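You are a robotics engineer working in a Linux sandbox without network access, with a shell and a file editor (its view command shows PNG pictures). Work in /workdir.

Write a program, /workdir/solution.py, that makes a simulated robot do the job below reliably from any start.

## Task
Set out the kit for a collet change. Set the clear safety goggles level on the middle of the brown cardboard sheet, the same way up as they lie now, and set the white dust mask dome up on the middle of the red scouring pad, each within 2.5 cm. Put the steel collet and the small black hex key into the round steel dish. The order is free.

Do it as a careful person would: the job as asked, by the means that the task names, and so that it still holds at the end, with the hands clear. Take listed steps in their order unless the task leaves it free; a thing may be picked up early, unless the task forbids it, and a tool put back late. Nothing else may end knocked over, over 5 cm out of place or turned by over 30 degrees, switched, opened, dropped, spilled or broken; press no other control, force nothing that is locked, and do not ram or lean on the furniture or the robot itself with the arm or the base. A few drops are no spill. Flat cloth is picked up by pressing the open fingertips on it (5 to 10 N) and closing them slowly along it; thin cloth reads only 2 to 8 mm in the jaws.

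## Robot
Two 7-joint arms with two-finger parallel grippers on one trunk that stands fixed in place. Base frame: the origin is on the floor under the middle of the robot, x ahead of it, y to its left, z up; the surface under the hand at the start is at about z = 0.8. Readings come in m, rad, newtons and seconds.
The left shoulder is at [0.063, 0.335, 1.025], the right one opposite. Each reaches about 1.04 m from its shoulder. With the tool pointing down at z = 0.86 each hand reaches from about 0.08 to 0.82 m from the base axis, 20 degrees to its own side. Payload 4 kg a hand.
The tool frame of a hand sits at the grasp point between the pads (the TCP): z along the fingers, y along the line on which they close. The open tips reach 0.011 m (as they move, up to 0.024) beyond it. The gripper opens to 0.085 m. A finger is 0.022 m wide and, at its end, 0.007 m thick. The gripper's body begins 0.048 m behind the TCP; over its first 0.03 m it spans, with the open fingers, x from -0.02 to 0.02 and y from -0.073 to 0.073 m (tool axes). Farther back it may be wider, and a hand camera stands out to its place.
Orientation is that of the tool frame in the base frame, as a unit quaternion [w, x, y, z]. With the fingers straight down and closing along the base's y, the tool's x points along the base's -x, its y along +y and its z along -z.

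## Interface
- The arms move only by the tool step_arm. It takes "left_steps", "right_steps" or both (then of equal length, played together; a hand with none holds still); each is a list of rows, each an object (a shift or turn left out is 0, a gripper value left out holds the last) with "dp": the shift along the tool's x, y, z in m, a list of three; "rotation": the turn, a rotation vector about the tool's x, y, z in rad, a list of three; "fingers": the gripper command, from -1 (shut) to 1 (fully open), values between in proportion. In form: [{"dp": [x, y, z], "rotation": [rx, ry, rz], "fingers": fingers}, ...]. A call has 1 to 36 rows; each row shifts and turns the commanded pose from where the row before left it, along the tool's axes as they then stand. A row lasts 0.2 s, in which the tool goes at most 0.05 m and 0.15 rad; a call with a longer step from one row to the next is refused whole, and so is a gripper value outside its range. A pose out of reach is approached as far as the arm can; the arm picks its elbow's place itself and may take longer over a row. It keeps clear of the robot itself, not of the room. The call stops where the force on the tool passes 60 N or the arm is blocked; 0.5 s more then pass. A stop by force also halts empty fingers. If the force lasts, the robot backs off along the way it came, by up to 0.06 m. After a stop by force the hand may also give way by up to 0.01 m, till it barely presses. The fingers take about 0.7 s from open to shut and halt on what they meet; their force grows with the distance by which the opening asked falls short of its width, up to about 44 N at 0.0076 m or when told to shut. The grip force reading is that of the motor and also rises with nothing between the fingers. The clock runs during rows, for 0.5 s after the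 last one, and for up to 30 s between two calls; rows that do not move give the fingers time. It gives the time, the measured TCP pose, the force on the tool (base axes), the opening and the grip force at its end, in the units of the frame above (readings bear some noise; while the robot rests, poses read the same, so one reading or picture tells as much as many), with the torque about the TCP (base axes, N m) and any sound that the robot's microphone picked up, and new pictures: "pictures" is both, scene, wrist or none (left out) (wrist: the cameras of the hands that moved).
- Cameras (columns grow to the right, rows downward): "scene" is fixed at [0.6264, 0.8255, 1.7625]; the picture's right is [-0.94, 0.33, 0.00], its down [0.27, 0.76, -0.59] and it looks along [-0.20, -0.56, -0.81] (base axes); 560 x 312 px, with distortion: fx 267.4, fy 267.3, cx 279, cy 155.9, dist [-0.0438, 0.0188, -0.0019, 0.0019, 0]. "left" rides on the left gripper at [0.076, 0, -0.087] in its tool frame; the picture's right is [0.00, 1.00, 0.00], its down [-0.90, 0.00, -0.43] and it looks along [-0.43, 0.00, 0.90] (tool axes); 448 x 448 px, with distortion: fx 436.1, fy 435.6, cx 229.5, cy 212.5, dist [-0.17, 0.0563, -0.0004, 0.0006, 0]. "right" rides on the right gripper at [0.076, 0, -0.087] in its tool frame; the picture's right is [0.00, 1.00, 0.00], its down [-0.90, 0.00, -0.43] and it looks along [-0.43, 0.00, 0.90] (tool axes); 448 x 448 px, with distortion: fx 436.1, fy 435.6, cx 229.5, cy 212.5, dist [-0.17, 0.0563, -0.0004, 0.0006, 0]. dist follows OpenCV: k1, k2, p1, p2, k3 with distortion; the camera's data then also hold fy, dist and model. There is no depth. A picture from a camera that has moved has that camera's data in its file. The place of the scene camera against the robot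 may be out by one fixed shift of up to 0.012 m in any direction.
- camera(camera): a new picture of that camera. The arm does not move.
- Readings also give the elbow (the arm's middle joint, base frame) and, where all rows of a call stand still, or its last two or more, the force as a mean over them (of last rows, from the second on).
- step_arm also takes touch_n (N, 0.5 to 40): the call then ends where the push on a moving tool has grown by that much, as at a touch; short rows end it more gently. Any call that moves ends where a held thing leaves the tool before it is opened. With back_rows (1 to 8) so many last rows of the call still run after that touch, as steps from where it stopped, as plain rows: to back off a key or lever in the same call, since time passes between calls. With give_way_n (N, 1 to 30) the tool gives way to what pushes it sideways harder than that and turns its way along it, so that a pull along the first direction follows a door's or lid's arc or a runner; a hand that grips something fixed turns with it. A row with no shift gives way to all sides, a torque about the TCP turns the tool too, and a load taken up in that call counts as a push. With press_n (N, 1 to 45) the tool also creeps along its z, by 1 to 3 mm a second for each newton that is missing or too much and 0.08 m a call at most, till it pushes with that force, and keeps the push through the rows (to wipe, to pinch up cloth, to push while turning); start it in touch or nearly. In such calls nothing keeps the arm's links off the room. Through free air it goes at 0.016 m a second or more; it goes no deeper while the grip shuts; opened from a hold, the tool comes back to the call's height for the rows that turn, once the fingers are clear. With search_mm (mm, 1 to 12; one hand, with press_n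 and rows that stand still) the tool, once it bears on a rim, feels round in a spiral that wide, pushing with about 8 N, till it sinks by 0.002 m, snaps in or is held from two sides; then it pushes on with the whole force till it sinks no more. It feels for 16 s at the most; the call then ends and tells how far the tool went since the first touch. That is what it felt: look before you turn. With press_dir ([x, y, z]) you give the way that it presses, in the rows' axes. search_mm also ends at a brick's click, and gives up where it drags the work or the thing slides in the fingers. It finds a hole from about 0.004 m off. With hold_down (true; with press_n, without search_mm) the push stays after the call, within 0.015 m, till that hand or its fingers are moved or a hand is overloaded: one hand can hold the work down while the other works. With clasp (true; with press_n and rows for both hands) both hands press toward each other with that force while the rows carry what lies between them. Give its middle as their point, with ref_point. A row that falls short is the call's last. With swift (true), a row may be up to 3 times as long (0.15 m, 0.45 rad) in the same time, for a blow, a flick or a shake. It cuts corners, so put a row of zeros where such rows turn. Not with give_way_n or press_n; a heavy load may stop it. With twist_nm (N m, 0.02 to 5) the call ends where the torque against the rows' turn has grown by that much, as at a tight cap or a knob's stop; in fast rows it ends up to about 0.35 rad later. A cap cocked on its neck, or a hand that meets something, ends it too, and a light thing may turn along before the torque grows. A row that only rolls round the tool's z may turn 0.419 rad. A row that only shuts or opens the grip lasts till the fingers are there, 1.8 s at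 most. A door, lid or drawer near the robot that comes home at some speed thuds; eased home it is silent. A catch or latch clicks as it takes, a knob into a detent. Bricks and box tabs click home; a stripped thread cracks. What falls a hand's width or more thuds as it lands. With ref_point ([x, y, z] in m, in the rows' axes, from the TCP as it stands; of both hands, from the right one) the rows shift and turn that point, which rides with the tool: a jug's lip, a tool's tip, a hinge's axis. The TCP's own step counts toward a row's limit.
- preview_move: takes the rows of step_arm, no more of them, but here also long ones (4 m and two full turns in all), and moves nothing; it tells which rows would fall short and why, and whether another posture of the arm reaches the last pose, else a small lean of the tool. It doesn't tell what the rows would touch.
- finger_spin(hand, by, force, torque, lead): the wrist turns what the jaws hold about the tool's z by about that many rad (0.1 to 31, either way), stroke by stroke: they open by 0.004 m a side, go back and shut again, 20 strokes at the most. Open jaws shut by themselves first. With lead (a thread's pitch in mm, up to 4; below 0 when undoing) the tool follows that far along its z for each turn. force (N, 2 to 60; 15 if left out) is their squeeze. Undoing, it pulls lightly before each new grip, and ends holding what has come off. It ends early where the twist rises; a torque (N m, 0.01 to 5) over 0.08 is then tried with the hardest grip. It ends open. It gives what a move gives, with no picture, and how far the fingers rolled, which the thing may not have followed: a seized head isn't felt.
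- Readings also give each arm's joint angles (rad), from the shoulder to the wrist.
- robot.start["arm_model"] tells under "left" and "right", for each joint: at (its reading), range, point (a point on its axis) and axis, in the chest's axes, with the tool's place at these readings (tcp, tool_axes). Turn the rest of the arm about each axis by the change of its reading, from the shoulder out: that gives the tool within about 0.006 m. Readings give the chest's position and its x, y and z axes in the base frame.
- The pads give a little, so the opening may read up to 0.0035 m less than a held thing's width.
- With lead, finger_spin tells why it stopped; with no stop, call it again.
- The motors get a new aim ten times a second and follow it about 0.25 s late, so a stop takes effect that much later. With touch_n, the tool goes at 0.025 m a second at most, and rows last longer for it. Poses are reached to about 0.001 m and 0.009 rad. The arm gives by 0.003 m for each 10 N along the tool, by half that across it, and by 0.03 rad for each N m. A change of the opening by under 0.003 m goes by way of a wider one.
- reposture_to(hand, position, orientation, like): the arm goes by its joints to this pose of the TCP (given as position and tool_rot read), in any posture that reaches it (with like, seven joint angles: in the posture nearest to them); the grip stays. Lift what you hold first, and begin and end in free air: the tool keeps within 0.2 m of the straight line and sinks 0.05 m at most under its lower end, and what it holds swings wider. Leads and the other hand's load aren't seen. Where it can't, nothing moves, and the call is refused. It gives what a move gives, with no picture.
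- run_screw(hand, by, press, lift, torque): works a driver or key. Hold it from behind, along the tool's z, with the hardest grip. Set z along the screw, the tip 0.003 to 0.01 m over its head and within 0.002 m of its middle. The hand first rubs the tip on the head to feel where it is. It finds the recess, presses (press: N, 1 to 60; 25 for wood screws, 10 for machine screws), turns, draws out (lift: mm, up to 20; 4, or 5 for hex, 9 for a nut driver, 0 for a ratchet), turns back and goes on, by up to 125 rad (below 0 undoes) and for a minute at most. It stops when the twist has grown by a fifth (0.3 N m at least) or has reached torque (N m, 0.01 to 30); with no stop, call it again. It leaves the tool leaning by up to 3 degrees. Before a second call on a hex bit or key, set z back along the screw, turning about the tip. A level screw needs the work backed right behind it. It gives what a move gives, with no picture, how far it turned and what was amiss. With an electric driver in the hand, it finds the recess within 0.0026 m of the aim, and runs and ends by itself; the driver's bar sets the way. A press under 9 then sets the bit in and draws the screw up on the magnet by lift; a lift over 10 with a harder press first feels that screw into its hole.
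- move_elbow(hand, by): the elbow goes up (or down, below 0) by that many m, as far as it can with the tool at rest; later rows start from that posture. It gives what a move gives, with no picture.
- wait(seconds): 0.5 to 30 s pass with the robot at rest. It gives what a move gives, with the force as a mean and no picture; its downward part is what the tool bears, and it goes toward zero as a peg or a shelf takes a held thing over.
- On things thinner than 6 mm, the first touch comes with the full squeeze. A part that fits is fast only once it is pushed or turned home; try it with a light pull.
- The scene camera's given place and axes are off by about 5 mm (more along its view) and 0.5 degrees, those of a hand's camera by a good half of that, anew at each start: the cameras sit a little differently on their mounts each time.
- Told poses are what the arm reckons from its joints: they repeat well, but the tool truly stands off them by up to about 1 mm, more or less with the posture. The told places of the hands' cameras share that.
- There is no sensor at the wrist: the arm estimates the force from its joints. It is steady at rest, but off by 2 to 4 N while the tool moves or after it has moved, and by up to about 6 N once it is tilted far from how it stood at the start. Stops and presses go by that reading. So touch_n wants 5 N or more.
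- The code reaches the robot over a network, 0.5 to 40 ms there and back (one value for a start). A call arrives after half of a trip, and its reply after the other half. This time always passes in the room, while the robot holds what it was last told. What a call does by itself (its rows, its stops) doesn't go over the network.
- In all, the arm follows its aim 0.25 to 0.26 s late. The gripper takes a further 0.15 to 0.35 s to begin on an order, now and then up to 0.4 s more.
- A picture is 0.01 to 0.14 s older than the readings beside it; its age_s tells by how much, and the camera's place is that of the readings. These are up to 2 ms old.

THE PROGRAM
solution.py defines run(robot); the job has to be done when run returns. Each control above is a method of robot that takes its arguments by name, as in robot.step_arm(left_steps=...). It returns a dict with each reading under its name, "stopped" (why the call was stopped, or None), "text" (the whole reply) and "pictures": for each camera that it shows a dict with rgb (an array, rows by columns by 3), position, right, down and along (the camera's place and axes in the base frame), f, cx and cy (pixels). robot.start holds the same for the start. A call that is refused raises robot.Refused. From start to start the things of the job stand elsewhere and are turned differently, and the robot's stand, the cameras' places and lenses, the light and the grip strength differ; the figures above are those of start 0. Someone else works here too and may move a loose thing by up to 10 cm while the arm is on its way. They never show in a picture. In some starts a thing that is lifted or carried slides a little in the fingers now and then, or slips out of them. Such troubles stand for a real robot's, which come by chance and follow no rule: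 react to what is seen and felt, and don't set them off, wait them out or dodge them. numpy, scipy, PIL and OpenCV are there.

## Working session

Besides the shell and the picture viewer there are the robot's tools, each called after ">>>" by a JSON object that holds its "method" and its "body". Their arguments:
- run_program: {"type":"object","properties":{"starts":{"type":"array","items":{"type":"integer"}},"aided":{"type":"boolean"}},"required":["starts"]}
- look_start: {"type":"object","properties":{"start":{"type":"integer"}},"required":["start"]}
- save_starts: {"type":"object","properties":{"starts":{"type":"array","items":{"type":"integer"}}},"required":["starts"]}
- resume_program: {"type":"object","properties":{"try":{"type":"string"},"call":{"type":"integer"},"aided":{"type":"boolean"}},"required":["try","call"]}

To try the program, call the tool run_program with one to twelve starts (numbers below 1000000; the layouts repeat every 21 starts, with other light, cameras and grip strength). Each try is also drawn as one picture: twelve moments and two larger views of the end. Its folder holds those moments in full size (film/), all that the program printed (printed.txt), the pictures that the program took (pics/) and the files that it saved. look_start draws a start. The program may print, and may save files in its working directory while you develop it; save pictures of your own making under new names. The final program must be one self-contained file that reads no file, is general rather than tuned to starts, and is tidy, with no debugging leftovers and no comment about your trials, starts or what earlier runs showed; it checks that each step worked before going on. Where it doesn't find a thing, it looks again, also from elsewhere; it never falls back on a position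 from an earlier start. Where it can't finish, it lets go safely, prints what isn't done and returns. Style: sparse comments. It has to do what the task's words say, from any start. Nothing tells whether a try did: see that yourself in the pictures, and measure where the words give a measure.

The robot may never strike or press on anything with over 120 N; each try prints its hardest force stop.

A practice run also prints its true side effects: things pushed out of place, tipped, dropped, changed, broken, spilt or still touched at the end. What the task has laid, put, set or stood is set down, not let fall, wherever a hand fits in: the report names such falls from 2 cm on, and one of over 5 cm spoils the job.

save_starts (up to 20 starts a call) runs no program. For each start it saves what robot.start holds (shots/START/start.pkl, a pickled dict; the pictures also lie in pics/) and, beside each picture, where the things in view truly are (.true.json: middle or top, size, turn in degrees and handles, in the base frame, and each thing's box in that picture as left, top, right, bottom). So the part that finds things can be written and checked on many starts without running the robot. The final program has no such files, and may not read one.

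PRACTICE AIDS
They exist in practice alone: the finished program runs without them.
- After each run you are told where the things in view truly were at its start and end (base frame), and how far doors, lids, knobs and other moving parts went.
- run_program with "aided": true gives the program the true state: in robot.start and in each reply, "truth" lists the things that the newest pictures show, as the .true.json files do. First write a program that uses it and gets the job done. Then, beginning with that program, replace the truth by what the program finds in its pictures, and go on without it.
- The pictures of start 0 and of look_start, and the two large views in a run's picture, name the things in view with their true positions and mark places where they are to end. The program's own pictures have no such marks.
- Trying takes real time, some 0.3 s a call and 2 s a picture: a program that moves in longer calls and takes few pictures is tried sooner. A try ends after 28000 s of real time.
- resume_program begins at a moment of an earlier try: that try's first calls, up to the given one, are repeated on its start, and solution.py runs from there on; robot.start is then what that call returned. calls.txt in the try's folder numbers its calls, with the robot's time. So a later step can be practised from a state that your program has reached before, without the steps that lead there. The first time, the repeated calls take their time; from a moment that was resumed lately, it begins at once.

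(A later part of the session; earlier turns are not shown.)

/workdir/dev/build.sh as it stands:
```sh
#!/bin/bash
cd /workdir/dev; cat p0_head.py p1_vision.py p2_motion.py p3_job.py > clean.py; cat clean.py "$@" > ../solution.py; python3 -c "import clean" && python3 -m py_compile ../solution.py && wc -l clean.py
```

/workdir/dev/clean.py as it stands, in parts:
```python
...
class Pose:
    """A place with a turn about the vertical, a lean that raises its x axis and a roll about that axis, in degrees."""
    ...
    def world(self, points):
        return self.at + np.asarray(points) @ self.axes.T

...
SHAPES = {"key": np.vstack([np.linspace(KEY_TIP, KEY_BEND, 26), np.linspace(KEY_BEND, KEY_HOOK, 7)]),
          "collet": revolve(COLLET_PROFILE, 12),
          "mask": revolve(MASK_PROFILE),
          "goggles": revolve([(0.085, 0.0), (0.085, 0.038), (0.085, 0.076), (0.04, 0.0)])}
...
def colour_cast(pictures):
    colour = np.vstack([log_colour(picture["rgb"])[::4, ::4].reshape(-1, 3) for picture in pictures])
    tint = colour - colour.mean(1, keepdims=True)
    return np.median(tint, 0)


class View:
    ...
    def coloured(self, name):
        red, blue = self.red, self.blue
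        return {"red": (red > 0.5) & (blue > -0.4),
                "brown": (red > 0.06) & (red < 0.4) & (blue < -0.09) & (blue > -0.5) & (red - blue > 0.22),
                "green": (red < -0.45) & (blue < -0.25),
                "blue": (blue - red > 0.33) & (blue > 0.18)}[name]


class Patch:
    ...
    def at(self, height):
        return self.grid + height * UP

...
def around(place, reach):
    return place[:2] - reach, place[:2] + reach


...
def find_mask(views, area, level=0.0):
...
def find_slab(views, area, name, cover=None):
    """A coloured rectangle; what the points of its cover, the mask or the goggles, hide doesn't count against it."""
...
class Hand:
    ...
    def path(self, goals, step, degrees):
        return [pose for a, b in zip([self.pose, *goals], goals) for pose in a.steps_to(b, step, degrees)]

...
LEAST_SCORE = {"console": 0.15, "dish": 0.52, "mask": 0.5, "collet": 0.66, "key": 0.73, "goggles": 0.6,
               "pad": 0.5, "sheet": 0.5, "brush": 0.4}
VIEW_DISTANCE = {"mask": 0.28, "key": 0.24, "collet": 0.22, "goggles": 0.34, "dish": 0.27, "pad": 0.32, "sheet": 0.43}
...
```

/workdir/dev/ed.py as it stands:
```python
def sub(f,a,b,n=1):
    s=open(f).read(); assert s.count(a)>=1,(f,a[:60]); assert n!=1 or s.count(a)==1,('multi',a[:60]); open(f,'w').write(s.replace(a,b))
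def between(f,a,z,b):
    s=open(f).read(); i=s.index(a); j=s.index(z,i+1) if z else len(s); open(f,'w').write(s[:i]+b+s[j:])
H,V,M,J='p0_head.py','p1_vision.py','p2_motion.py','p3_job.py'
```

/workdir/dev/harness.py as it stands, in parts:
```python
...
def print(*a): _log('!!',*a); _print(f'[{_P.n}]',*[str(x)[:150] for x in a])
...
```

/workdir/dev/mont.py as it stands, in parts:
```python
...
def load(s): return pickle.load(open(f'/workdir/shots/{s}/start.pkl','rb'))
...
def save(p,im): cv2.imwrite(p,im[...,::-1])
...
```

View /workdir/view/ends1.png

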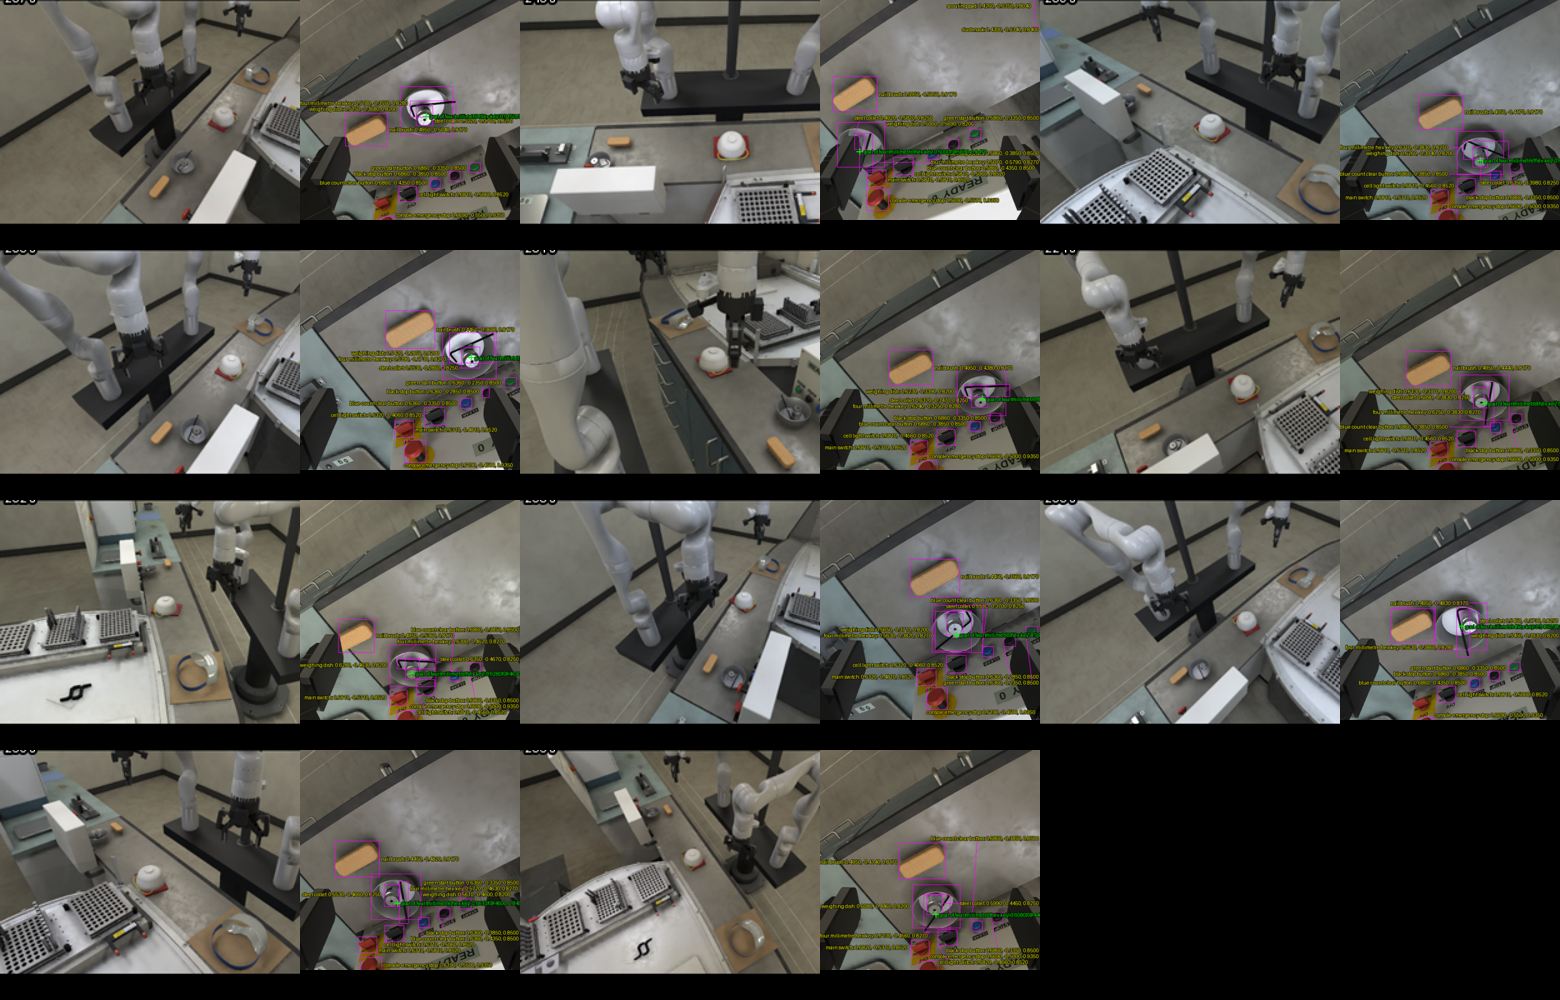

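```bash
cd /workdir/runs/021_start104/pics; python3 - <<'EOF'
import sys,json; sys.path.insert(0,'/workdir/dev')
from clean import *
from PIL import Image
import glob
def pic(f):
    d=json.load(open(f[:-4]+'.json')); d['rgb']=np.array(Image.open(f).convert('RGB')); return d
R=sorted(glob.glob('*_right.png')); cast=colour_cast([pic(f) for f in R[:5]])
W=Image.new('RGB',(1200,600)); mask=Pose((0.527,0.031,0.809))
for i,n in enumerate(('106','220','229','266')):
    p=pic(n+'_right.png'); v=View(p,cast=cast); W.paste(Image.fromarray(p['rgb']).resize((300,300)),(i*300,0)); W.paste(Image.fromarray(np.uint8(v.coloured('red'))*255).resize((300,300)),(i*300,300))
    s,q=find_slab([v],around(mask.at,0.1),'pad',mask.world(SHAPES['mask'])); print(n,round(s,2),q.at.round(3),q.yaw)
W.save('/workdir/view/a.png')
EOF
cd /workdir/runs; grep -h "find_slab pad" 01[89]*/log.txt 020*/log.txt | awk '{print $3}' | sort -n | head -24 | tr '\n' ' '; echo; grep -h "find_slab pad" 01[89]*/log.txt 020*/log.txt | sed -E 's/.*ERR \[ *([-0-9.]+) +([-0-9.]+) *\].*/\1 \2/' | awk '{printf "%.0f\n", sqrt($1*$1+$2*$2)}' | sort -n | tail -12 | tr '\n' ' '
```

```text
106 0.65 [0.526 0.031 0.8  ] 90.0
220 0.47 [0.525 0.031 0.8  ] 90.0
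229 0.45 [0.525 0.031 0.8  ] 90.0
266 0.67 [0.526 0.031 0.8  ] 90.0
0.50 0.50 0.52 0.54 0.59 0.59 0.61 0.62 0.62 0.65 0.66 0.66 0.66 0.67 0.67 0.68 0.68 0.69 0.69 0.69 0.69 0.69 0.71 0.71 
4 4 4 4 4 4 4 5 5 5 5 5 
```

View /workdir/view/a.png

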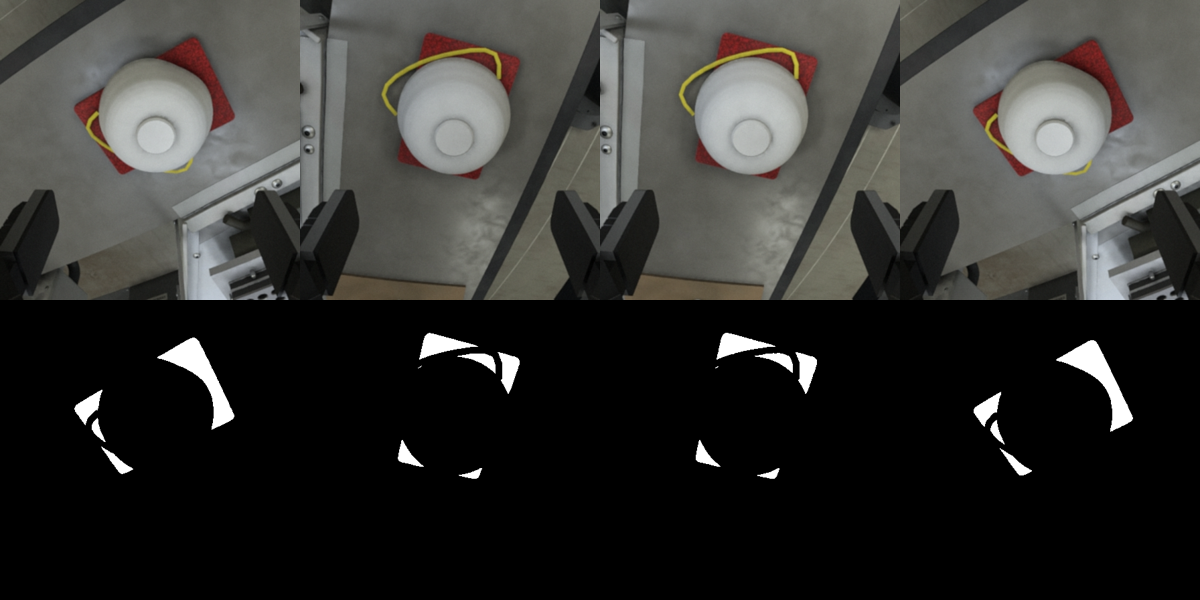

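```bash
cd /workdir/runs; grep -h -A1 "pic#.*transfer>place" 01[4-9]*/log.txt 020*/log.txt | grep "find_slab pad" | awk '{print $3}' | sort -n | head -12 | tr '\n' ' '; echo; cd /workdir/dev; python3 - <<'EOF'
from ed import *
sub(J,'"pad": 0.5, "sheet": 0.5','"pad": 0.35, "sheet": 0.5')
EOF
./build.sh; cp clean.py v3_backup.py
```

```text
0.83 0.85 0.87 0.88 0.88 0.88 0.88 0.89 0.89 0.89 0.89 0.89 
1267 clean.py
```

>>> {"method": "run_program", "body": {"starts": [111,112,113,114,115,116,117,118,119,120]}}

```text
start 111: the program ran to its end; ended at 286 s after 259 calls; force stops 0; side effects: none; picture: runs/022_start111/film.png
truly, at the start (base frame, m): safety goggles middle [0.419, 0.245, 0.837], turned 20.0 degrees; cardboard sheet middle [0.439, 0.494, 0.802], turned -2.0 degrees; dust mask middle [0.538, -0.177, 0.832], turned 107.0 degrees; scouring pad middle [0.462, 0.029, 0.805], turned 77.0 degrees; steel collet middle [0.592, -0.056, 0.821], turned 64.0 degrees; weighing dish middle [0.574, -0.331, 0.82], turned 0.0 degrees; four millimetre hex key middle [0.401, -0.194, 0.802], turned 28.0 degrees; green start button middle [0.636, -0.285, 0.85], slid to -0.0 (shut 0.0, open 0.004); nail brush middle [0.445, -0.429, 0.817], turned -90.0 degrees; black stop button middle [0.636, -0.335, 0.85], slid to -0.0 (shut 0.0, open 0.004); cell light switch middle [0.631, -0.456, 0.852], turned to 90.0 degrees (shut 0.0, open 90.0); eighty-hole perforated plate middle [0.774, 0.106, 0.876], turned -89.0 degrees
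truly, at the end (base frame, m): safety goggles middle [0.441, 0.493, 0.842], turned 29.0 degrees; cardboard sheet middle [0.439, 0.494, 0.802], turned -2.0 degrees; dust mask middle [0.458, 0.027, 0.84], turned 106.0 degrees; scouring pad middle [0.462, 0.029, 0.804], turned 77.0 degrees; steel collet middle [0.578, -0.343, 0.825], turned 68.0 degrees; weighing dish middle [0.574, -0.331, 0.82], turned 0.0 degrees; four millimetre hex key middle [0.581, -0.319, 0.827], turned 61.0 degrees; nail brush middle [0.445, -0.429, 0.817], turned -90.0 degrees; console emergency stop middle [0.619, -0.5, 0.935], slid to 0.0 (shut 0.0, open 0.008); black stop button middle [0.636, -0.335, 0.85], slid to -0.0 (shut 0.0, open 0.004); green start button middle [0.636, -0.285, 0.85], slid to -0.0 (shut 0.0, open 0.004); blue count clear button middle [0.636, -0.385, 0.85], slid to -0.0 (shut 0.0, open 0.004); cell light switch middle [0.631, -0.456, 0.852], turned to 90.0 degrees (shut 0.0, open 90.0); main switch middle [0.631, -0.531, 0.852], turned to 90.0 degrees (shut 0.0, open 90.0)
truly, parts that move: green start button slides from 0 (shut) to 4 (open) mm: -0 at the start, -0 to -0 on the way, -0 at the end; black stop button slides from 0 (shut) to 4 (open) mm: -0 at the start, -0 to -0 on the way, -0 at the end; cell light switch turns from 0 (shut) to 90 (open) degrees: 90 at the start, 90 to 90 on the way, 90 at the end; blue count clear button slides from 0 (shut) to 4 (open) mm: -0 at the start, -0 to -0 on the way, -0 at the end; console emergency stop slides from 0 (shut) to 8 (open) mm: 0 at the start, 0 to 0 on the way, 0 at the end; main switch turns from 0 (shut) to 90 (open) degrees: 90 at the start, 90 to 90 on the way, 90 at the end; jaws drawer slides from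 0 (shut) to 420 (open) mm: 0 at the start, 0 to 0 on the way, 0 at the end; collets drawer slides from 0 (shut) to 420 (open) mm: 0 at the start, 0 to 0 on the way, 0 at the end
the left hand stopped in row 14 (left hand): the held thing left the tool; the commanded pose is now the measured one
the right hand stopped in row 15 (right hand): the held thing left the tool; the commanded pose is now the measured one

start 112: the program ran to its end; ended at 328 s after 292 calls; force stops 0; side effects: none; picture: runs/022_start112/film.png
truly, at the start (base frame, m): safety goggles middle [0.424, 0.132, 0.837], turned -153.0 degrees; cardboard sheet middle [0.49, 0.382, 0.802], turned -90.0 degrees; dust mask middle [0.475, -0.228, 0.832], turned -90.0 degrees; scouring pad middle [0.475, -0.068, 0.805], turned -90.0 degrees; steel collet middle [0.574, -0.37, 0.821], turned -64.0 degrees; weighing dish middle [0.558, -0.505, 0.82], turned -58.0 degrees; four millimetre hex key middle [0.379, -0.417, 0.802], turned -141.0 degrees; console emergency stop middle [0.619, -0.5, 0.935], slid to 0.0 (shut 0.0, open 0.008); eighty-hole perforated plate middle [0.774, 0.106, 0.876], turned -89.0 degrees; nail brush middle [0.445, -0.538, 0.817], turned -90.0 degrees; blue count clear button middle [0.636, -0.385, 0.85], slid to -0.0 (shut 0.0, open 0.004); black stop button middle [0.636, -0.335, 0.85], slid to -0.0 (shut 0.0, open 0.004); cell light switch middle [0.631, -0.456, 0.852], turned to 90.0 degrees (shut 0.0, open 90.0); green start button middle [0.636, -0.285, 0.85], slid to -0.0 (shut 0.0, open 0.004); main switch middle [0.631, -0.531, 0.852], turned to 90.0 degrees (shut 0.0, open 90.0); thin carbide rod middle [0.936, 0.041, 0.907], turned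 -154.0 degrees
truly, at the end (base frame, m): safety goggles middle [0.491, 0.38, 0.842], turned -151.0 degrees; cardboard sheet middle [0.49, 0.382, 0.802], turned -90.0 degrees; dust mask middle [0.478, -0.067, 0.84], turned -88.0 degrees; scouring pad middle [0.475, -0.068, 0.804], turned -90.0 degrees; steel collet middle [0.559, -0.494, 0.825], turned -75.0 degrees; weighing dish middle [0.558, -0.505, 0.82], turned -58.0 degrees; four millimetre hex key middle [0.551, -0.497, 0.827], turned 130.0 degrees; console emergency stop middle [0.619, -0.5, 0.935], slid to 0.0 (shut 0.0, open 0.008); black stop button middle [0.636, -0.335, 0.85], slid to -0.0 (shut 0.0, open 0.004); green start button middle [0.636, -0.285, 0.85], slid to -0.0 (shut 0.0, open 0.004); blue count clear button middle [0.636, -0.385, 0.85], slid to -0.0 (shut 0.0, open 0.004); nail brush middle [0.445, -0.538, 0.817], turned -90.0 degrees; cell light switch middle [0.631, -0.456, 0.852], turned to 90.0 degrees (shut 0.0, open 90.0); main switch middle [0.631, -0.531, 0.852], turned to 90.0 degrees (shut 0.0, open 90.0)
truly, parts that move: console emergency stop slides from 0 (shut) to 8 (open) mm: 0 at the start, 0 to 0 on the way, 0 at the end; blue count clear button slides from 0 (shut) to 4 (open) mm: -0 at the start, -0 to -0 on the way, -0 at the end; black stop button slides from 0 (shut) to 4 (open) mm: -0 at the start, -0 to -0 on the way, -0 at the end; cell light switch turns from 0 (shut) to 90 (open) degrees: 90 at the start, 90 to 90 on the way, 90 at the end; green start button slides from 0 (shut) to 4 (open) mm: -0 at the start, -0 to -0 on the way, -0 at the end; main switch turns from 0 (shut) to 90 (open) degrees: 90 at the start, 90 to 90 on the way, 90 at the end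; jaws drawer slides from 0 (shut) to 420 (open) mm: 0 at the start, 0 to 0 on the way, 0 at the end; collets drawer slides from 0 (shut) to 420 (open) mm: 0 at the start, 0 to 0 on the way, 0 at the end
the right hand stopped in row 8 (right hand): the held thing left the tool; the commanded pose is now the measured one
the right hand stopped in row 9 (right hand): the held thing left the tool; the commanded pose is now the measured one
the right hand stopped in row 9 (right hand): the held thing left the tool; the commanded pose is now the measured one

start 113: the program ran to its end; ended at 262 s after 243 calls; force stops 0; side effects: none; picture: runs/022_start113/film.png
truly, at the start (base frame, m): safety goggles middle [0.409, 0.206, 0.837], turned 95.0 degrees; cardboard sheet middle [0.484, 0.547, 0.802], turned 86.0 degrees; dust mask middle [0.475, -0.152, 0.832], turned -90.0 degrees; scouring pad middle [0.475, 0.008, 0.805], turned -90.0 degrees; steel collet middle [0.582, -0.079, 0.821], turned 160.0 degrees; weighing dish middle [0.564, -0.376, 0.82], turned 76.0 degrees; four millimetre hex key middle [0.382, -0.347, 0.802], turned -178.0 degrees; green start button middle [0.636, -0.285, 0.85], slid to -0.0 (shut 0.0, open 0.004); black stop button middle [0.636, -0.335, 0.85], slid to -0.0 (shut 0.0, open 0.004); console emergency stop middle [0.619, -0.5, 0.935], slid to 0.0 (shut 0.0, open 0.008); blue count clear button middle [0.636, -0.385, 0.85], slid to -0.0 (shut 0.0, open 0.004); nail brush middle [0.445, -0.462, 0.817], turned -90.0 degrees; cell light switch middle [0.631, -0.456, 0.852], turned to 90.0 degrees (shut 0.0, open 90.0); main switch middle [0.631, -0.531, 0.852], turned to 90.0 degrees (shut 0.0, open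 90.0); eighty-hole perforated plate middle [0.774, 0.106, 0.876], turned -89.0 degrees
truly, at the end (base frame, m): safety goggles middle [0.483, 0.545, 0.842], turned 96.0 degrees; cardboard sheet middle [0.484, 0.547, 0.802], turned 86.0 degrees; dust mask middle [0.477, 0.008, 0.84], turned -88.0 degrees; scouring pad middle [0.475, 0.009, 0.804], turned -90.0 degrees; steel collet middle [0.558, -0.372, 0.825], turned 131.0 degrees; weighing dish middle [0.564, -0.376, 0.82], turned 76.0 degrees; four millimetre hex key middle [0.557, -0.387, 0.827], turned -121.0 degrees; nail brush middle [0.445, -0.462, 0.817], turned -90.0 degrees; console emergency stop middle [0.619, -0.5, 0.935], slid to 0.0 (shut 0.0, open 0.008); black stop button middle [0.636, -0.335, 0.85], slid to -0.0 (shut 0.0, open 0.004); green start button middle [0.636, -0.285, 0.85], slid to -0.0 (shut 0.0, open 0.004); blue count clear button middle [0.636, -0.385, 0.85], slid to -0.0 (shut 0.0, open 0.004); cell light switch middle [0.631, -0.456, 0.852], turned to 90.0 degrees (shut 0.0, open 90.0); main switch middle [0.631, -0.531, 0.852], turned to 90.0 degrees (shut 0.0, open 90.0)
truly, parts that move: green start button slides from 0 (shut) to 4 (open) mm: -0 at the start, -0 to -0 on the way, -0 at the end; black stop button slides from 0 (shut) to 4 (open) mm: -0 at the start, -0 to -0 on the way, -0 at the end; console emergency stop slides from 0 (shut) to 8 (open) mm: 0 at the start, 0 to 0 on the way, 0 at the end; blue count clear button slides from 0 (shut) to 4 (open) mm: -0 at the start, -0 to -0 on the way, -0 at the end; cell light switch turns from 0 (shut) to 90 (open) degrees: 90 at the start, 90 to 90 on the way, 90 at the end; main switch turns from 0 (shut) to 90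 (open) degrees: 90 at the start, 90 to 90 on the way, 90 at the end; jaws drawer slides from 0 (shut) to 420 (open) mm: 0 at the start, 0 to 0 on the way, 0 at the end; collets drawer slides from 0 (shut) to 420 (open) mm: 0 at the start, 0 to 0 on the way, 0 at the end
the key isn't seen where it was

start 114: the program ran to its end; ended at 280 s after 249 calls; force stops 0; side effects: none; picture: runs/022_start114/film.png
truly, at the start (base frame, m): safety goggles middle [0.6, 0.114, 0.838], turned -5.0 degrees; cardboard sheet middle [0.54, 0.399, 0.802], turned -90.0 degrees; dust mask middle [0.618, -0.264, 0.832], turned 71.0 degrees; scouring pad middle [0.464, -0.081, 0.804], turned 123.0 degrees; steel collet middle [0.636, -0.094, 0.821], turned -74.0 degrees; weighing dish middle [0.613, -0.479, 0.82], turned -163.0 degrees; four millimetre hex key middle [0.458, -0.281, 0.802], turned 22.0 degrees; nail brush middle [0.495, -0.521, 0.817], turned -90.0 degrees; green start button middle [0.686, -0.335, 0.85], slid to -0.0 (shut 0.0, open 0.004); black stop button middle [0.686, -0.385, 0.85], slid to -0.0 (shut 0.0, open 0.004); console emergency stop middle [0.669, -0.55, 0.935], slid to 0.0 (shut 0.0, open 0.008); blue count clear button middle [0.686, -0.435, 0.85], slid to -0.0 (shut 0.0, open 0.004); main switch middle [0.681, -0.581, 0.852], turned to 90.0 degrees (shut 0.0, open 90.0)
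truly, at the end (base frame, m): safety goggles middle [0.537, 0.4, 0.842], turned 28.0 degrees; cardboard sheet middle [0.54, 0.399, 0.802], turned -90.0 degrees; dust mask middle [0.458, -0.084, 0.84], turned 70.0 degrees; scouring pad middle [0.464, -0.081, 0.804], turned 123.0 degrees; steel collet middle [0.607, -0.486, 0.825], turned -90.0 degrees; weighing dish middle [0.613, -0.479, 0.82], turned -163.0 degrees; four millimetre hex key middle [0.623, -0.478, 0.827], turned -1.0 degrees; nail brush middle [0.495, -0.521, 0.817], turned -90.0 degrees; green start button middle [0.686, -0.335, 0.85], slid to -0.0 (shut 0.0, open 0.004); console emergency stop middle [0.669, -0.55, 0.935], slid to 0.0 (shut 0.0, open 0.008); black stop button middle [0.686, -0.385, 0.85], slid to -0.0 (shut 0.0, open 0.004); blue count clear button middle [0.686, -0.435, 0.85], slid to -0.0 (shut 0.0, open 0.004); cell light switch middle [0.681, -0.506, 0.852], turned to 90.0 degrees (shut 0.0, open 90.0)
truly, parts that move: green start button slides from 0 (shut) to 4 (open) mm: -0 at the start, -0 to -0 on the way, -0 at the end; black stop button slides from 0 (shut) to 4 (open) mm: -0 at the start, -0 to -0 on the way, -0 at the end; console emergency stop slides from 0 (shut) to 8 (open) mm: 0 at the start, 0 to 0 on the way, 0 at the end; blue count clear button slides from 0 (shut) to 4 (open) mm: -0 at the start, -0 to -0 on the way, -0 at the end; main switch turns from 0 (shut) to 90 (open) degrees: 90 at the start, 90 to 90 on the way, 90 at the end; cell light switch turns from 0 (shut) to 90 (open) degrees: 90 at the start, 90 to 90 on the way, 90 at the end; jaws drawer slides from 0 (shut) to 420 (open) mm: 0 at the start, 0 to 0 on the way, 0 at the end; collets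 drawer slides from 0 (shut) to 420 (open) mm: 0 at the start, 0 to 0 on the way, 0 at the end
the mask isn't seen where it was
the right hand stopped in row 12 (right hand): the held thing left the tool; the commanded pose is now the measured one

start 115: the program ran to its end; ended at 608 s after 566 calls; force stops 0; side effects: none; picture: runs/022_start115/film.png
truly, at the start (base frame, m): safety goggles middle [0.475, 0.282, 0.837], turned -90.0 degrees; cardboard sheet middle [0.503, 0.689, 0.802], turned -92.0 degrees; dust mask middle [0.559, -0.099, 0.832], turned 33.0 degrees; scouring pad middle [0.475, 0.102, 0.805], turned -90.0 degrees; steel collet middle [0.6, 0.022, 0.821], turned 138.0 degrees; weighing dish middle [0.39, -0.125, 0.82], turned -167.0 degrees; four millimetre hex key middle [0.367, -0.322, 0.802], turned -82.0 degrees; green start button middle [0.636, -0.235, 0.85], slid to -0.0 (shut 0.0, open 0.004); nail brush middle [0.445, -0.368, 0.817], turned -90.0 degrees; console emergency stop middle [0.619, -0.45, 0.935], slid to 0.0 (shut 0.0, open 0.008); cell light switch middle [0.632, -0.406, 0.852], turned to 90.0 degrees (shut 0.0, open 90.0)
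truly, at the end (base frame, m): safety goggles middle [0.502, 0.689, 0.842], turned -89.0 degrees; cardboard sheet middle [0.503, 0.689, 0.802], turned -92.0 degrees; dust mask middle [0.473, 0.104, 0.84], turned 2.0 degrees; scouring pad middle [0.475, 0.102, 0.804], turned -90.0 degrees; steel collet middle [0.377, -0.127, 0.819], turned 154.0 degrees; weighing dish middle [0.39, -0.125, 0.82], turned -166.0 degrees; four millimetre hex key middle [0.391, -0.137, 0.827], turned -80.0 degrees; nail brush middle [0.445, -0.368, 0.817], turned -90.0 degrees; console emergency stop middle [0.619, -0.45, 0.935], slid to 0.0 (shut 0.0, open 0.008); blue count clear button middle [0.636, -0.335, 0.85], slid to -0.0 (shut 0.0, open 0.004); black stop button middle [0.636, -0.285, 0.85], slid to -0.0 (shut 0.0, open 0.004); cell light switch middle [0.632, -0.406, 0.852], turned to 90.0 degrees (shut 0.0, open 90.0); green start button middle [0.636, -0.235, 0.85], slid to -0.0 (shut 0.0, open 0.004); main switch middle [0.631, -0.481, 0.852], turned to 90.0 degrees (shut 0.0, open 90.0)
truly, parts that move: green start button slides from 0 (shut) to 4 (open) mm: -0 at the start, -0 to -0 on the way, -0 at the end; console emergency stop slides from 0 (shut) to 8 (open) mm: 0 at the start, 0 to 0 on the way, 0 at the end; cell light switch turns from 0 (shut) to 90 (open) degrees: 90 at the start, 90 to 90 on the way, 90 at the end; main switch turns from 0 (shut) to 90 (open) degrees: 90 at the start, 90 to 90 on the way, 90 at the end; blue count clear button slides from 0 (shut) to 4 (open) mm: -0 at the start, -0 to -0 on the way, -0 at the end; black stop button slides from 0 (shut) to 4 (open) mm: -0 at the start, -0 to -0 on the way, -0 at the end; jaws drawer slides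 from 0 (shut) to 420 (open) mm: 0 at the start, 0 to 0 on the way, 0 at the end; collets drawer slides from 0 (shut) to 420 (open) mm: 0 at the start, 0 to 0 on the way, 0 at the end
the mask isn't seen where it was
can't find the mask
can't find the mask
can't find the mask
can't find the mask
can't find the mask
the collet isn't seen where it was
the fingers don't hold the collet
the right hand stopped in row 11 (right hand): the held thing left the tool; the commanded pose is now the measured one

start 116: the program ran to its end; ended at 241 s after 206 calls; force stops 0; side effects: none; picture: runs/022_start116/film.png
truly, at the start (base frame, m): safety goggles middle [0.367, 0.16, 0.837], turned -82.0 degrees; cardboard sheet middle [0.431, 0.5, 0.802], turned 173.0 degrees; dust mask middle [0.495, -0.196, 0.832], turned 98.0 degrees; scouring pad middle [0.4, -0.03, 0.805], turned -90.0 degrees; steel collet middle [0.349, -0.204, 0.821], turned 124.0 degrees; weighing dish middle [0.494, -0.432, 0.82], turned -32.0 degrees; four millimetre hex key middle [0.334, -0.253, 0.802], turned -176.0 degrees; eighty-hole perforated plate middle [0.724, 0.106, 0.876], turned -89.0 degrees; console emergency stop middle [0.569, -0.5, 0.935], slid to 0.0 (shut 0.0, open 0.008); blue count clear button middle [0.586, -0.385, 0.85], slid to -0.0 (shut 0.0, open 0.004); black stop button middle [0.586, -0.335, 0.85], slid to -0.0 (shut 0.0, open 0.004); nail brush middle [0.37, -0.5, 0.817], turned -90.0 degrees; cell light switch middle [0.582, -0.456, 0.852], turned to 90.0 degrees (shut 0.0, open 90.0); green start button middle [0.586, -0.285, 0.85], slid to -0.0 (shut 0.0, open 0.004); main switch middle [0.582, -0.531, 0.852], turned to 90.0 degrees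 (shut 0.0, open 90.0); thin carbide rod middle [0.886, 0.058, 0.907], turned 169.0 degrees
truly, at the end (base frame, m): safety goggles middle [0.432, 0.498, 0.842], turned -82.0 degrees; cardboard sheet middle [0.431, 0.5, 0.802], turned 173.0 degrees; dust mask middle [0.4, -0.036, 0.84], turned 99.0 degrees; scouring pad middle [0.399, -0.03, 0.804], turned -90.0 degrees; steel collet middle [0.489, -0.416, 0.825], turned 120.0 degrees; weighing dish middle [0.494, -0.432, 0.82], turned -32.0 degrees; four millimetre hex key middle [0.487, -0.44, 0.827], turned -120.0 degrees; console emergency stop middle [0.569, -0.5, 0.935], slid to 0.0 (shut 0.0, open 0.008); black stop button middle [0.586, -0.335, 0.85], slid to -0.0 (shut 0.0, open 0.004); green start button middle [0.586, -0.285, 0.85], slid to -0.0 (shut 0.0, open 0.004); blue count clear button middle [0.586, -0.385, 0.85], slid to -0.0 (shut 0.0, open 0.004); nail brush middle [0.37, -0.5, 0.817], turned -90.0 degrees; cell light switch middle [0.582, -0.456, 0.852], turned to 90.0 degrees (shut 0.0, open 90.0); main switch middle [0.582, -0.531, 0.852], turned to 90.0 degrees (shut 0.0, open 90.0)
truly, parts that move: console emergency stop slides from 0 (shut) to 8 (open) mm: 0 at the start, 0 to 0 on the way, 0 at the end; blue count clear button slides from 0 (shut) to 4 (open) mm: -0 at the start, -0 to -0 on the way, -0 at the end; black stop button slides from 0 (shut) to 4 (open) mm: -0 at the start, -0 to -0 on the way, -0 at the end; cell light switch turns from 0 (shut) to 90 (open) degrees: 90 at the start, 90 to 90 on the way, 90 at the end; green start button slides from 0 (shut) to 4 (open) mm: -0 at the start, -0 to -0 on the way, -0 at the end; main switch turns from 0 (shut) to 90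 (open) degrees: 90 at the start, 90 to 90 on the way, 90 at the end; jaws drawer slides from 0 (shut) to 420 (open) mm: 0 at the start, 0 to 0 on the way, 0 at the end; collets drawer slides from 0 (shut) to 420 (open) mm: 0 at the start, 0 to 0 on the way, 0 at the end

start 117: the program ran to its end; ended at 236 s after 201 calls; force stops 0; side effects: none; picture: runs/022_start117/film.png
truly, at the start (base frame, m): safety goggles middle [0.475, 0.182, 0.837], turned -90.0 degrees; cardboard sheet middle [0.451, 0.43, 0.802], turned -172.0 degrees; dust mask middle [0.43, -0.2, 0.832], turned -165.0 degrees; scouring pad middle [0.465, -0.004, 0.805], turned 56.0 degrees; steel collet middle [0.401, -0.382, 0.821], turned 149.0 degrees; weighing dish middle [0.561, -0.417, 0.82], turned 146.0 degrees; four millimetre hex key middle [0.37, -0.476, 0.802], turned 102.0 degrees; console emergency stop middle [0.619, -0.55, 0.935], slid to 0.0 (shut 0.0, open 0.008); nail brush middle [0.445, -0.468, 0.817], turned -90.0 degrees; blue count clear button middle [0.636, -0.435, 0.85], slid to -0.0 (shut 0.0, open 0.004); black stop button middle [0.636, -0.385, 0.85], slid to -0.0 (shut 0.0, open 0.004); cell light switch middle [0.631, -0.506, 0.852], turned to 90.0 degrees (shut 0.0, open 90.0); green start button middle [0.636, -0.335, 0.85], slid to -0.0 (shut 0.0, open 0.004); main switch middle [0.631, -0.581, 0.852], turned to 90.0 degrees (shut 0.0, open 90.0); eighty-hole perforated plate middle [0.774, 0.056, 0.876], turned -89.0 degrees
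truly, at the end (base frame, m): safety goggles middle [0.451, 0.43, 0.842], turned -90.0 degrees; cardboard sheet middle [0.451, 0.43, 0.802], turned -172.0 degrees; dust mask middle [0.466, -0.006, 0.84], turned -165.0 degrees; scouring pad middle [0.465, -0.004, 0.804], turned 56.0 degrees; steel collet middle [0.567, -0.423, 0.825], turned 119.0 degrees; weighing dish middle [0.561, -0.417, 0.82], turned 146.0 degrees; four millimetre hex key middle [0.562, -0.406, 0.827], turned 80.0 degrees; nail brush middle [0.445, -0.468, 0.817], turned -90.0 degrees; green start button middle [0.636, -0.335, 0.85], slid to -0.0 (shut 0.0, open 0.004); console emergency stop middle [0.619, -0.55, 0.935], slid to 0.0 (shut 0.0, open 0.008); black stop button middle [0.636, -0.385, 0.85], slid to -0.0 (shut 0.0, open 0.004); blue count clear button middle [0.636, -0.435, 0.85], slid to -0.0 (shut 0.0, open 0.004); cell light switch middle [0.631, -0.506, 0.852], turned to 90.0 degrees (shut 0.0, open 90.0); main switch middle [0.631, -0.581, 0.852], turned to 90.0 degrees (shut 0.0, open 90.0)
truly, parts that move: console emergency stop slides from 0 (shut) to 8 (open) mm: 0 at the start, 0 to 0 on the way, 0 at the end; blue count clear button slides from 0 (shut) to 4 (open) mm: -0 at the start, -0 to -0 on the way, -0 at the end; black stop button slides from 0 (shut) to 4 (open) mm: -0 at the start, -0 to -0 on the way, -0 at the end; cell light switch turns from 0 (shut) to 90 (open) degrees: 90 at the start, 90 to 90 on the way, 90 at the end; green start button slides from 0 (shut) to 4 (open) mm: -0 at the start, -0 to -0 on the way, -0 at the end; main switch turns from 0 (shut) to 90 (open) degrees: 90 at the start, 90 to 90 on the way, 90 at the end; jaws drawer slides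 from 0 (shut) to 420 (open) mm: 0 at the start, 0 to 0 on the way, 0 at the end; collets drawer slides from 0 (shut) to 420 (open) mm: 0 at the start, 0 to 0 on the way, 0 at the end

start 118: the program ran to its end; ended at 340 s after 282 calls; force stops 0; side effects: none; picture: runs/022_start118/film.png
truly, at the start (base frame, m): safety goggles middle [0.428, 0.206, 0.837], turned -96.0 degrees; cardboard sheet middle [0.385, 0.497, 0.802], turned -1.0 degrees; dust mask middle [0.475, -0.182, 0.832], turned 12.0 degrees; scouring pad middle [0.503, -0.009, 0.805], turned -92.0 degrees; steel collet middle [0.498, -0.469, 0.821], turned -163.0 degrees; weighing dish middle [0.504, -0.38, 0.82], turned 177.0 degrees; four millimetre hex key middle [0.335, -0.261, 0.802], turned 158.0 degrees; console emergency stop middle [0.569, -0.45, 0.935], slid to 0.0 (shut 0.0, open 0.008); blue count clear button middle [0.586, -0.335, 0.85], slid to -0.0 (shut 0.0, open 0.004); black stop button middle [0.586, -0.285, 0.85], slid to -0.0 (shut 0.0, open 0.004); cell light switch middle [0.582, -0.406, 0.852], turned to 90.0 degrees (shut 0.0, open 90.0); nail brush middle [0.369, -0.45, 0.817], turned -90.0 degrees; green start button middle [0.586, -0.235, 0.85], slid to -0.0 (shut 0.0, open 0.004); main switch middle [0.582, -0.481, 0.852], turned to 90.0 degrees (shut 0.0, open 90.0); eighty-hole perforated plate middle [0.724, 0.156, 0.876], turned -89.0 degrees
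truly, at the end (base frame, m): safety goggles middle [0.385, 0.497, 0.842], turned -95.0 degrees; cardboard sheet middle [0.385, 0.497, 0.802], turned -1.0 degrees; dust mask middle [0.503, -0.005, 0.84], turned 40.0 degrees; scouring pad middle [0.503, -0.009, 0.804], turned -92.0 degrees; steel collet middle [0.517, -0.371, 0.819], turned -102.0 degrees; weighing dish middle [0.504, -0.38, 0.82], turned 176.0 degrees; four millimetre hex key middle [0.5, -0.398, 0.815], turned 114.0 degrees; console emergency stop middle [0.569, -0.45, 0.935], slid to 0.0 (shut 0.0, open 0.008); nail brush middle [0.369, -0.45, 0.817], turned -90.0 degrees; blue count clear button middle [0.586, -0.335, 0.85], slid to -0.0 (shut 0.0, open 0.004); black stop button middle [0.586, -0.285, 0.85], slid to -0.0 (shut 0.0, open 0.004); cell light switch middle [0.582, -0.406, 0.852], turned to 90.0 degrees (shut 0.0, open 90.0); green start button middle [0.586, -0.235, 0.85], slid to -0.0 (shut 0.0, open 0.004); main switch middle [0.582, -0.481, 0.852], turned to 90.0 degrees (shut 0.0, open 90.0); eighty-hole perforated plate middle [0.724, 0.156, 0.876], turned -89.0 degrees; jaws drawer middle [0.502, 0.385, 0.687], slid to 0.0 (shut 0.0, open 0.42)
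truly, parts that move: console emergency stop slides from 0 (shut) to 8 (open) mm: 0 at the start, 0 to 0 on the way, 0 at the end; blue count clear button slides from 0 (shut) to 4 (open) mm: -0 at the start, -0 to -0 on the way, -0 at the end; black stop button slides from 0 (shut) to 4 (open) mm: -0 at the start, -0 to -0 on the way, -0 at the end; cell light switch turns from 0 (shut) to 90 (open) degrees: 90 at the start, 90 to 90 on the way, 90 at the end; green start button slides from 0 (shut) to 4 (open) mm: -0 at the start, -0 to -0 on the way, -0 at the end; main switch turns from 0 (shut) to 90 (open) degrees: 90 at the start, 90 to 90 on the way, 90 at the end; jaws drawer slides from 0 (shut) to 420 (open) mm: 0 at the start, 0 to 0 on the way, 0 at the end; collets drawer slides from 0 (shut) to 420 (open) mm: 0 at the start, 0 to 0 on the way, 0 at the end
the right hand stopped in row 11 (right hand): the held thing left the tool; the commanded pose is now the measured one
the right hand stopped in row 8 (right hand): the held thing left the tool; the commanded pose is now the measured one
the collet isn't seen where it was

start 119: the program ran to its end; ended at 252 s after 225 calls; force stops 0; side effects: none; picture: runs/022_start119/film.png
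truly, at the start (base frame, m): safety goggles middle [0.524, 0.224, 0.837], turned -23.0 degrees; cardboard sheet middle [0.515, 0.47, 0.802], turned -90.0 degrees; dust mask middle [0.451, -0.133, 0.832], turned -179.0 degrees; scouring pad middle [0.5, 0.02, 0.805], turned -90.0 degrees; steel collet middle [0.66, -0.121, 0.821], turned 11.0 degrees; weighing dish middle [0.586, -0.365, 0.82], turned -130.0 degrees; four millimetre hex key middle [0.471, -0.274, 0.802], turned 88.0 degrees; console emergency stop middle [0.669, -0.45, 0.935], slid to 0.0 (shut 0.0, open 0.008); nail brush middle [0.47, -0.45, 0.817], turned -90.0 degrees; blue count clear button middle [0.686, -0.335, 0.85], slid to -0.0 (shut 0.0, open 0.004); black stop button middle [0.686, -0.285, 0.85], slid to -0.0 (shut 0.0, open 0.004); cell light switch middle [0.682, -0.406, 0.852], turned to 90.0 degrees (shut 0.0, open 90.0); green start button middle [0.686, -0.235, 0.85], slid to -0.0 (shut 0.0, open 0.004); main switch middle [0.681, -0.481, 0.852], turned to 90.0 degrees (shut 0.0, open 90.0)
truly, at the end (base frame, m): safety goggles middle [0.513, 0.471, 0.842], turned -22.0 degrees; cardboard sheet middle [0.515, 0.47, 0.802], turned -90.0 degrees; dust mask middle [0.498, 0.016, 0.84], turned -178.0 degrees; scouring pad middle [0.501, 0.02, 0.804], turned -90.0 degrees; steel collet middle [0.593, -0.363, 0.825], turned -3.0 degrees; weighing dish middle [0.586, -0.365, 0.82], turned -130.0 degrees; four millimetre hex key middle [0.583, -0.355, 0.827], turned 90.0 degrees; nail brush middle [0.47, -0.45, 0.817], turned -90.0 degrees; console emergency stop middle [0.669, -0.45, 0.935], slid to 0.0 (shut 0.0, open 0.008); blue count clear button middle [0.686, -0.335,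 0.85], slid to -0.0 (shut 0.0, open 0.004); cell light switch middle [0.682, -0.406, 0.852], turned to 90.0 degrees (shut 0.0, open 90.0); green start button middle [0.686, -0.235, 0.85], slid to -0.0 (shut 0.0, open 0.004); main switch middle [0.681, -0.481, 0.852], turned to 90.0 degrees (shut 0.0, open 90.0)
truly, parts that move: console emergency stop slides from 0 (shut) to 8 (open) mm: 0 at the start, 0 to 0 on the way, 0 at the end; blue count clear button slides from 0 (shut) to 4 (open) mm: -0 at the start, -0 to -0 on the way, -0 at the end; black stop button slides from 0 (shut) to 4 (open) mm: -0 at the start, -0 to -0 on the way, -0 at the end; cell light switch turns from 0 (shut) to 90 (open) degrees: 90 at the start, 90 to 90 on the way, 90 at the end; green start button slides from 0 (shut) to 4 (open) mm: -0 at the start, -0 to -0 on the way, -0 at the end; main switch turns from 0 (shut) to 90 (open) degrees: 90 at the start, 90 to 90 on the way, 90 at the end; jaws drawer slides from 0 (shut) to 420 (open) mm: 0 at the start, 0 to 0 on the way, 0 at the end; collets drawer slides from 0 (shut) to 420 (open) mm: 0 at the start, 0 to 0 on the way, 0 at the end
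the fingers don't hold the key

start 120: the program ran to its end; ended at 243 s after 201 calls; force stops 0; side effects: none; picture: runs/022_start120/film.png
truly, at the start (base frame, m): safety goggles middle [0.586, 0.187, 0.837], turned 95.0 degrees; cardboard sheet middle [0.513, 0.456, 0.802], turned -4.0 degrees; dust mask middle [0.606, -0.293, 0.832], turned 20.0 degrees; scouring pad middle [0.608, -0.048, 0.805], turned 21.0 degrees; steel collet middle [0.483, -0.352, 0.821], turned 73.0 degrees; weighing dish middle [0.602, -0.498, 0.82], turned 126.0 degrees; four millimetre hex key middle [0.428, -0.447, 0.802], turned 99.0 degrees; console emergency stop middle [0.669, -0.5, 0.935], slid to 0.0 (shut 0.0, open 0.008); nail brush middle [0.495, -0.527, 0.817], turned -90.0 degrees; black stop button middle [0.686, -0.335, 0.85], slid to -0.0 (shut 0.0, open 0.004); blue count clear button middle [0.686, -0.385, 0.85], slid to -0.0 (shut 0.0, open 0.004); green start button middle [0.686, -0.285, 0.85], slid to -0.0 (shut 0.0, open 0.004); cell light switch middle [0.682, -0.456, 0.852], turned to 90.0 degrees (shut 0.0, open 90.0)
truly, at the end (base frame, m): safety goggles middle [0.513, 0.453, 0.842], turned 97.0 degrees; cardboard sheet middle [0.513, 0.456, 0.802], turned -4.0 degrees; dust mask middle [0.605, -0.046, 0.84], turned 66.0 degrees; scouring pad middle [0.608, -0.048, 0.804], turned 21.0 degrees; steel collet middle [0.611, -0.5, 0.825], turned 59.0 degrees; weighing dish middle [0.602, -0.498, 0.82], turned 126.0 degrees; four millimetre hex key middle [0.599, -0.485, 0.828], turned 100.0 degrees; console emergency stop middle [0.669, -0.5, 0.935], slid to 0.0 (shut 0.0, open 0.008); nail brush middle [0.495, -0.527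, 0.817], turned -90.0 degrees; black stop button middle [0.686, -0.335, 0.85], slid to -0.0 (shut 0.0, open 0.004); blue count clear button middle [0.686, -0.385, 0.85], slid to -0.0 (shut 0.0, open 0.004); cell light switch middle [0.682, -0.456, 0.852], turned to 90.0 degrees (shut 0.0, open 90.0); main switch middle [0.682, -0.531, 0.852], turned to 90.0 degrees (shut 0.0, open 90.0)
truly, parts that move: console emergency stop slides from 0 (shut) to 8 (open) mm: 0 at the start, 0 to 0 on the way, 0 at the end; black stop button slides from 0 (shut) to 4 (open) mm: -0 at the start, -0 to -0 on the way, -0 at the end; blue count clear button slides from 0 (shut) to 4 (open) mm: -0 at the start, -0 to -0 on the way, -0 at the end; green start button slides from 0 (shut) to 4 (open) mm: -0 at the start, -0 to -0 on the way, -0 at the end; cell light switch turns from 0 (shut) to 90 (open) degrees: 90 at the start, 90 to 90 on the way, 90 at the end; main switch turns from 0 (shut) to 90 (open) degrees: 90 at the start, 90 to 90 on the way, 90 at the end; jaws drawer slides from 0 (shut) to 420 (open) mm: 0 at the start, 0 to 0 on the way, 0 at the end; collets drawer slides from 0 (shut) to 420 (open) mm: 0 at the start, 0 to 0 on the way, 0 at the end
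```

```bash
cd /workdir/dev; cat > rp.py <<'EOF'
import sys,json,glob
from clean import *
from PIL import Image
def pic(f):
    d=json.load(open(f[:-4]+'.json')); d['rgb']=np.array(Image.open(f).convert('RGB')); return d
def files(run,side='right'): return sorted(glob.glob('/workdir/runs/%s/pics/*_%s.png'%(run,side)))
def num(f): return int(f.split('/')[-1].split('_')[0])
EOF
python3 - <<'EOF'
from rp import *
R=files('022_start115'); cast=colour_cast([pic(f) for f in R[:5]])
F=[f for f in R if 58<num(f)<150]; W=Image.new('RGB',(1500,600)); 
for i,f in enumerate(F):
    p=pic(f); v=View(p,cast=cast); s,q=find_mask([v],around(np.array([0.53,-0.1]),0.13)); print(num(f),np.round(p['position'],2),round(s,2),q.at.round(3)[:2])
    if i<10: W.paste(Image.fromarray(p['rgb']).resize((300,300)),(i%5*300,i//5*300))
W.save('/workdir/view/a.png')
EOF
```

```text
73 [ 0.37 -0.33  1.16] 0.18 [ 0.56  -0.224]
75 [ 0.39 -0.27  1.16] 0.26 [ 0.563 -0.212]
91 [ 0.37 -0.16  1.16] 0.37 [ 0.557 -0.104]
93 [ 0.39 -0.1   1.16] 0.49 [ 0.558 -0.103]
96 [0.37 0.02 1.16] 0.36 [ 0.553 -0.101]
99 [0.39 0.08 1.16] 0.32 [0.551 0.031]
102 [ 0.47 -0.08  1.06] 0.56 [ 0.558 -0.103]
107 [0.38 0.16 1.1 ] 0.21 [0.645 0.052]
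112 [ 0.49 -0.06  1.  ] 0.39 [ 0.554 -0.098]
117 [ 0.48 -0.06  1.06] 0.4 [ 0.557 -0.102]
121 [ 0.42 -0.05  1.16] 0.44 [ 0.558 -0.103]
123 [0.42 0.01 1.16] 0.4 [ 0.557 -0.102]
126 [ 0.48 -0.06  1.06] 0.32 [ 0.557 -0.102]
129 [ 0.44 -0.39  1.19] 0.0 [ 0.361 -0.269]
131 [ 0.5  -0.38  1.19] 0.0 [ 0.361 -0.269]
146 [ 0.43 -0.22  1.19] 0.17 [ 0.496 -0.246]
148 [ 0.48 -0.2   1.19] 0.17 [ 0.537 -0.233]
```

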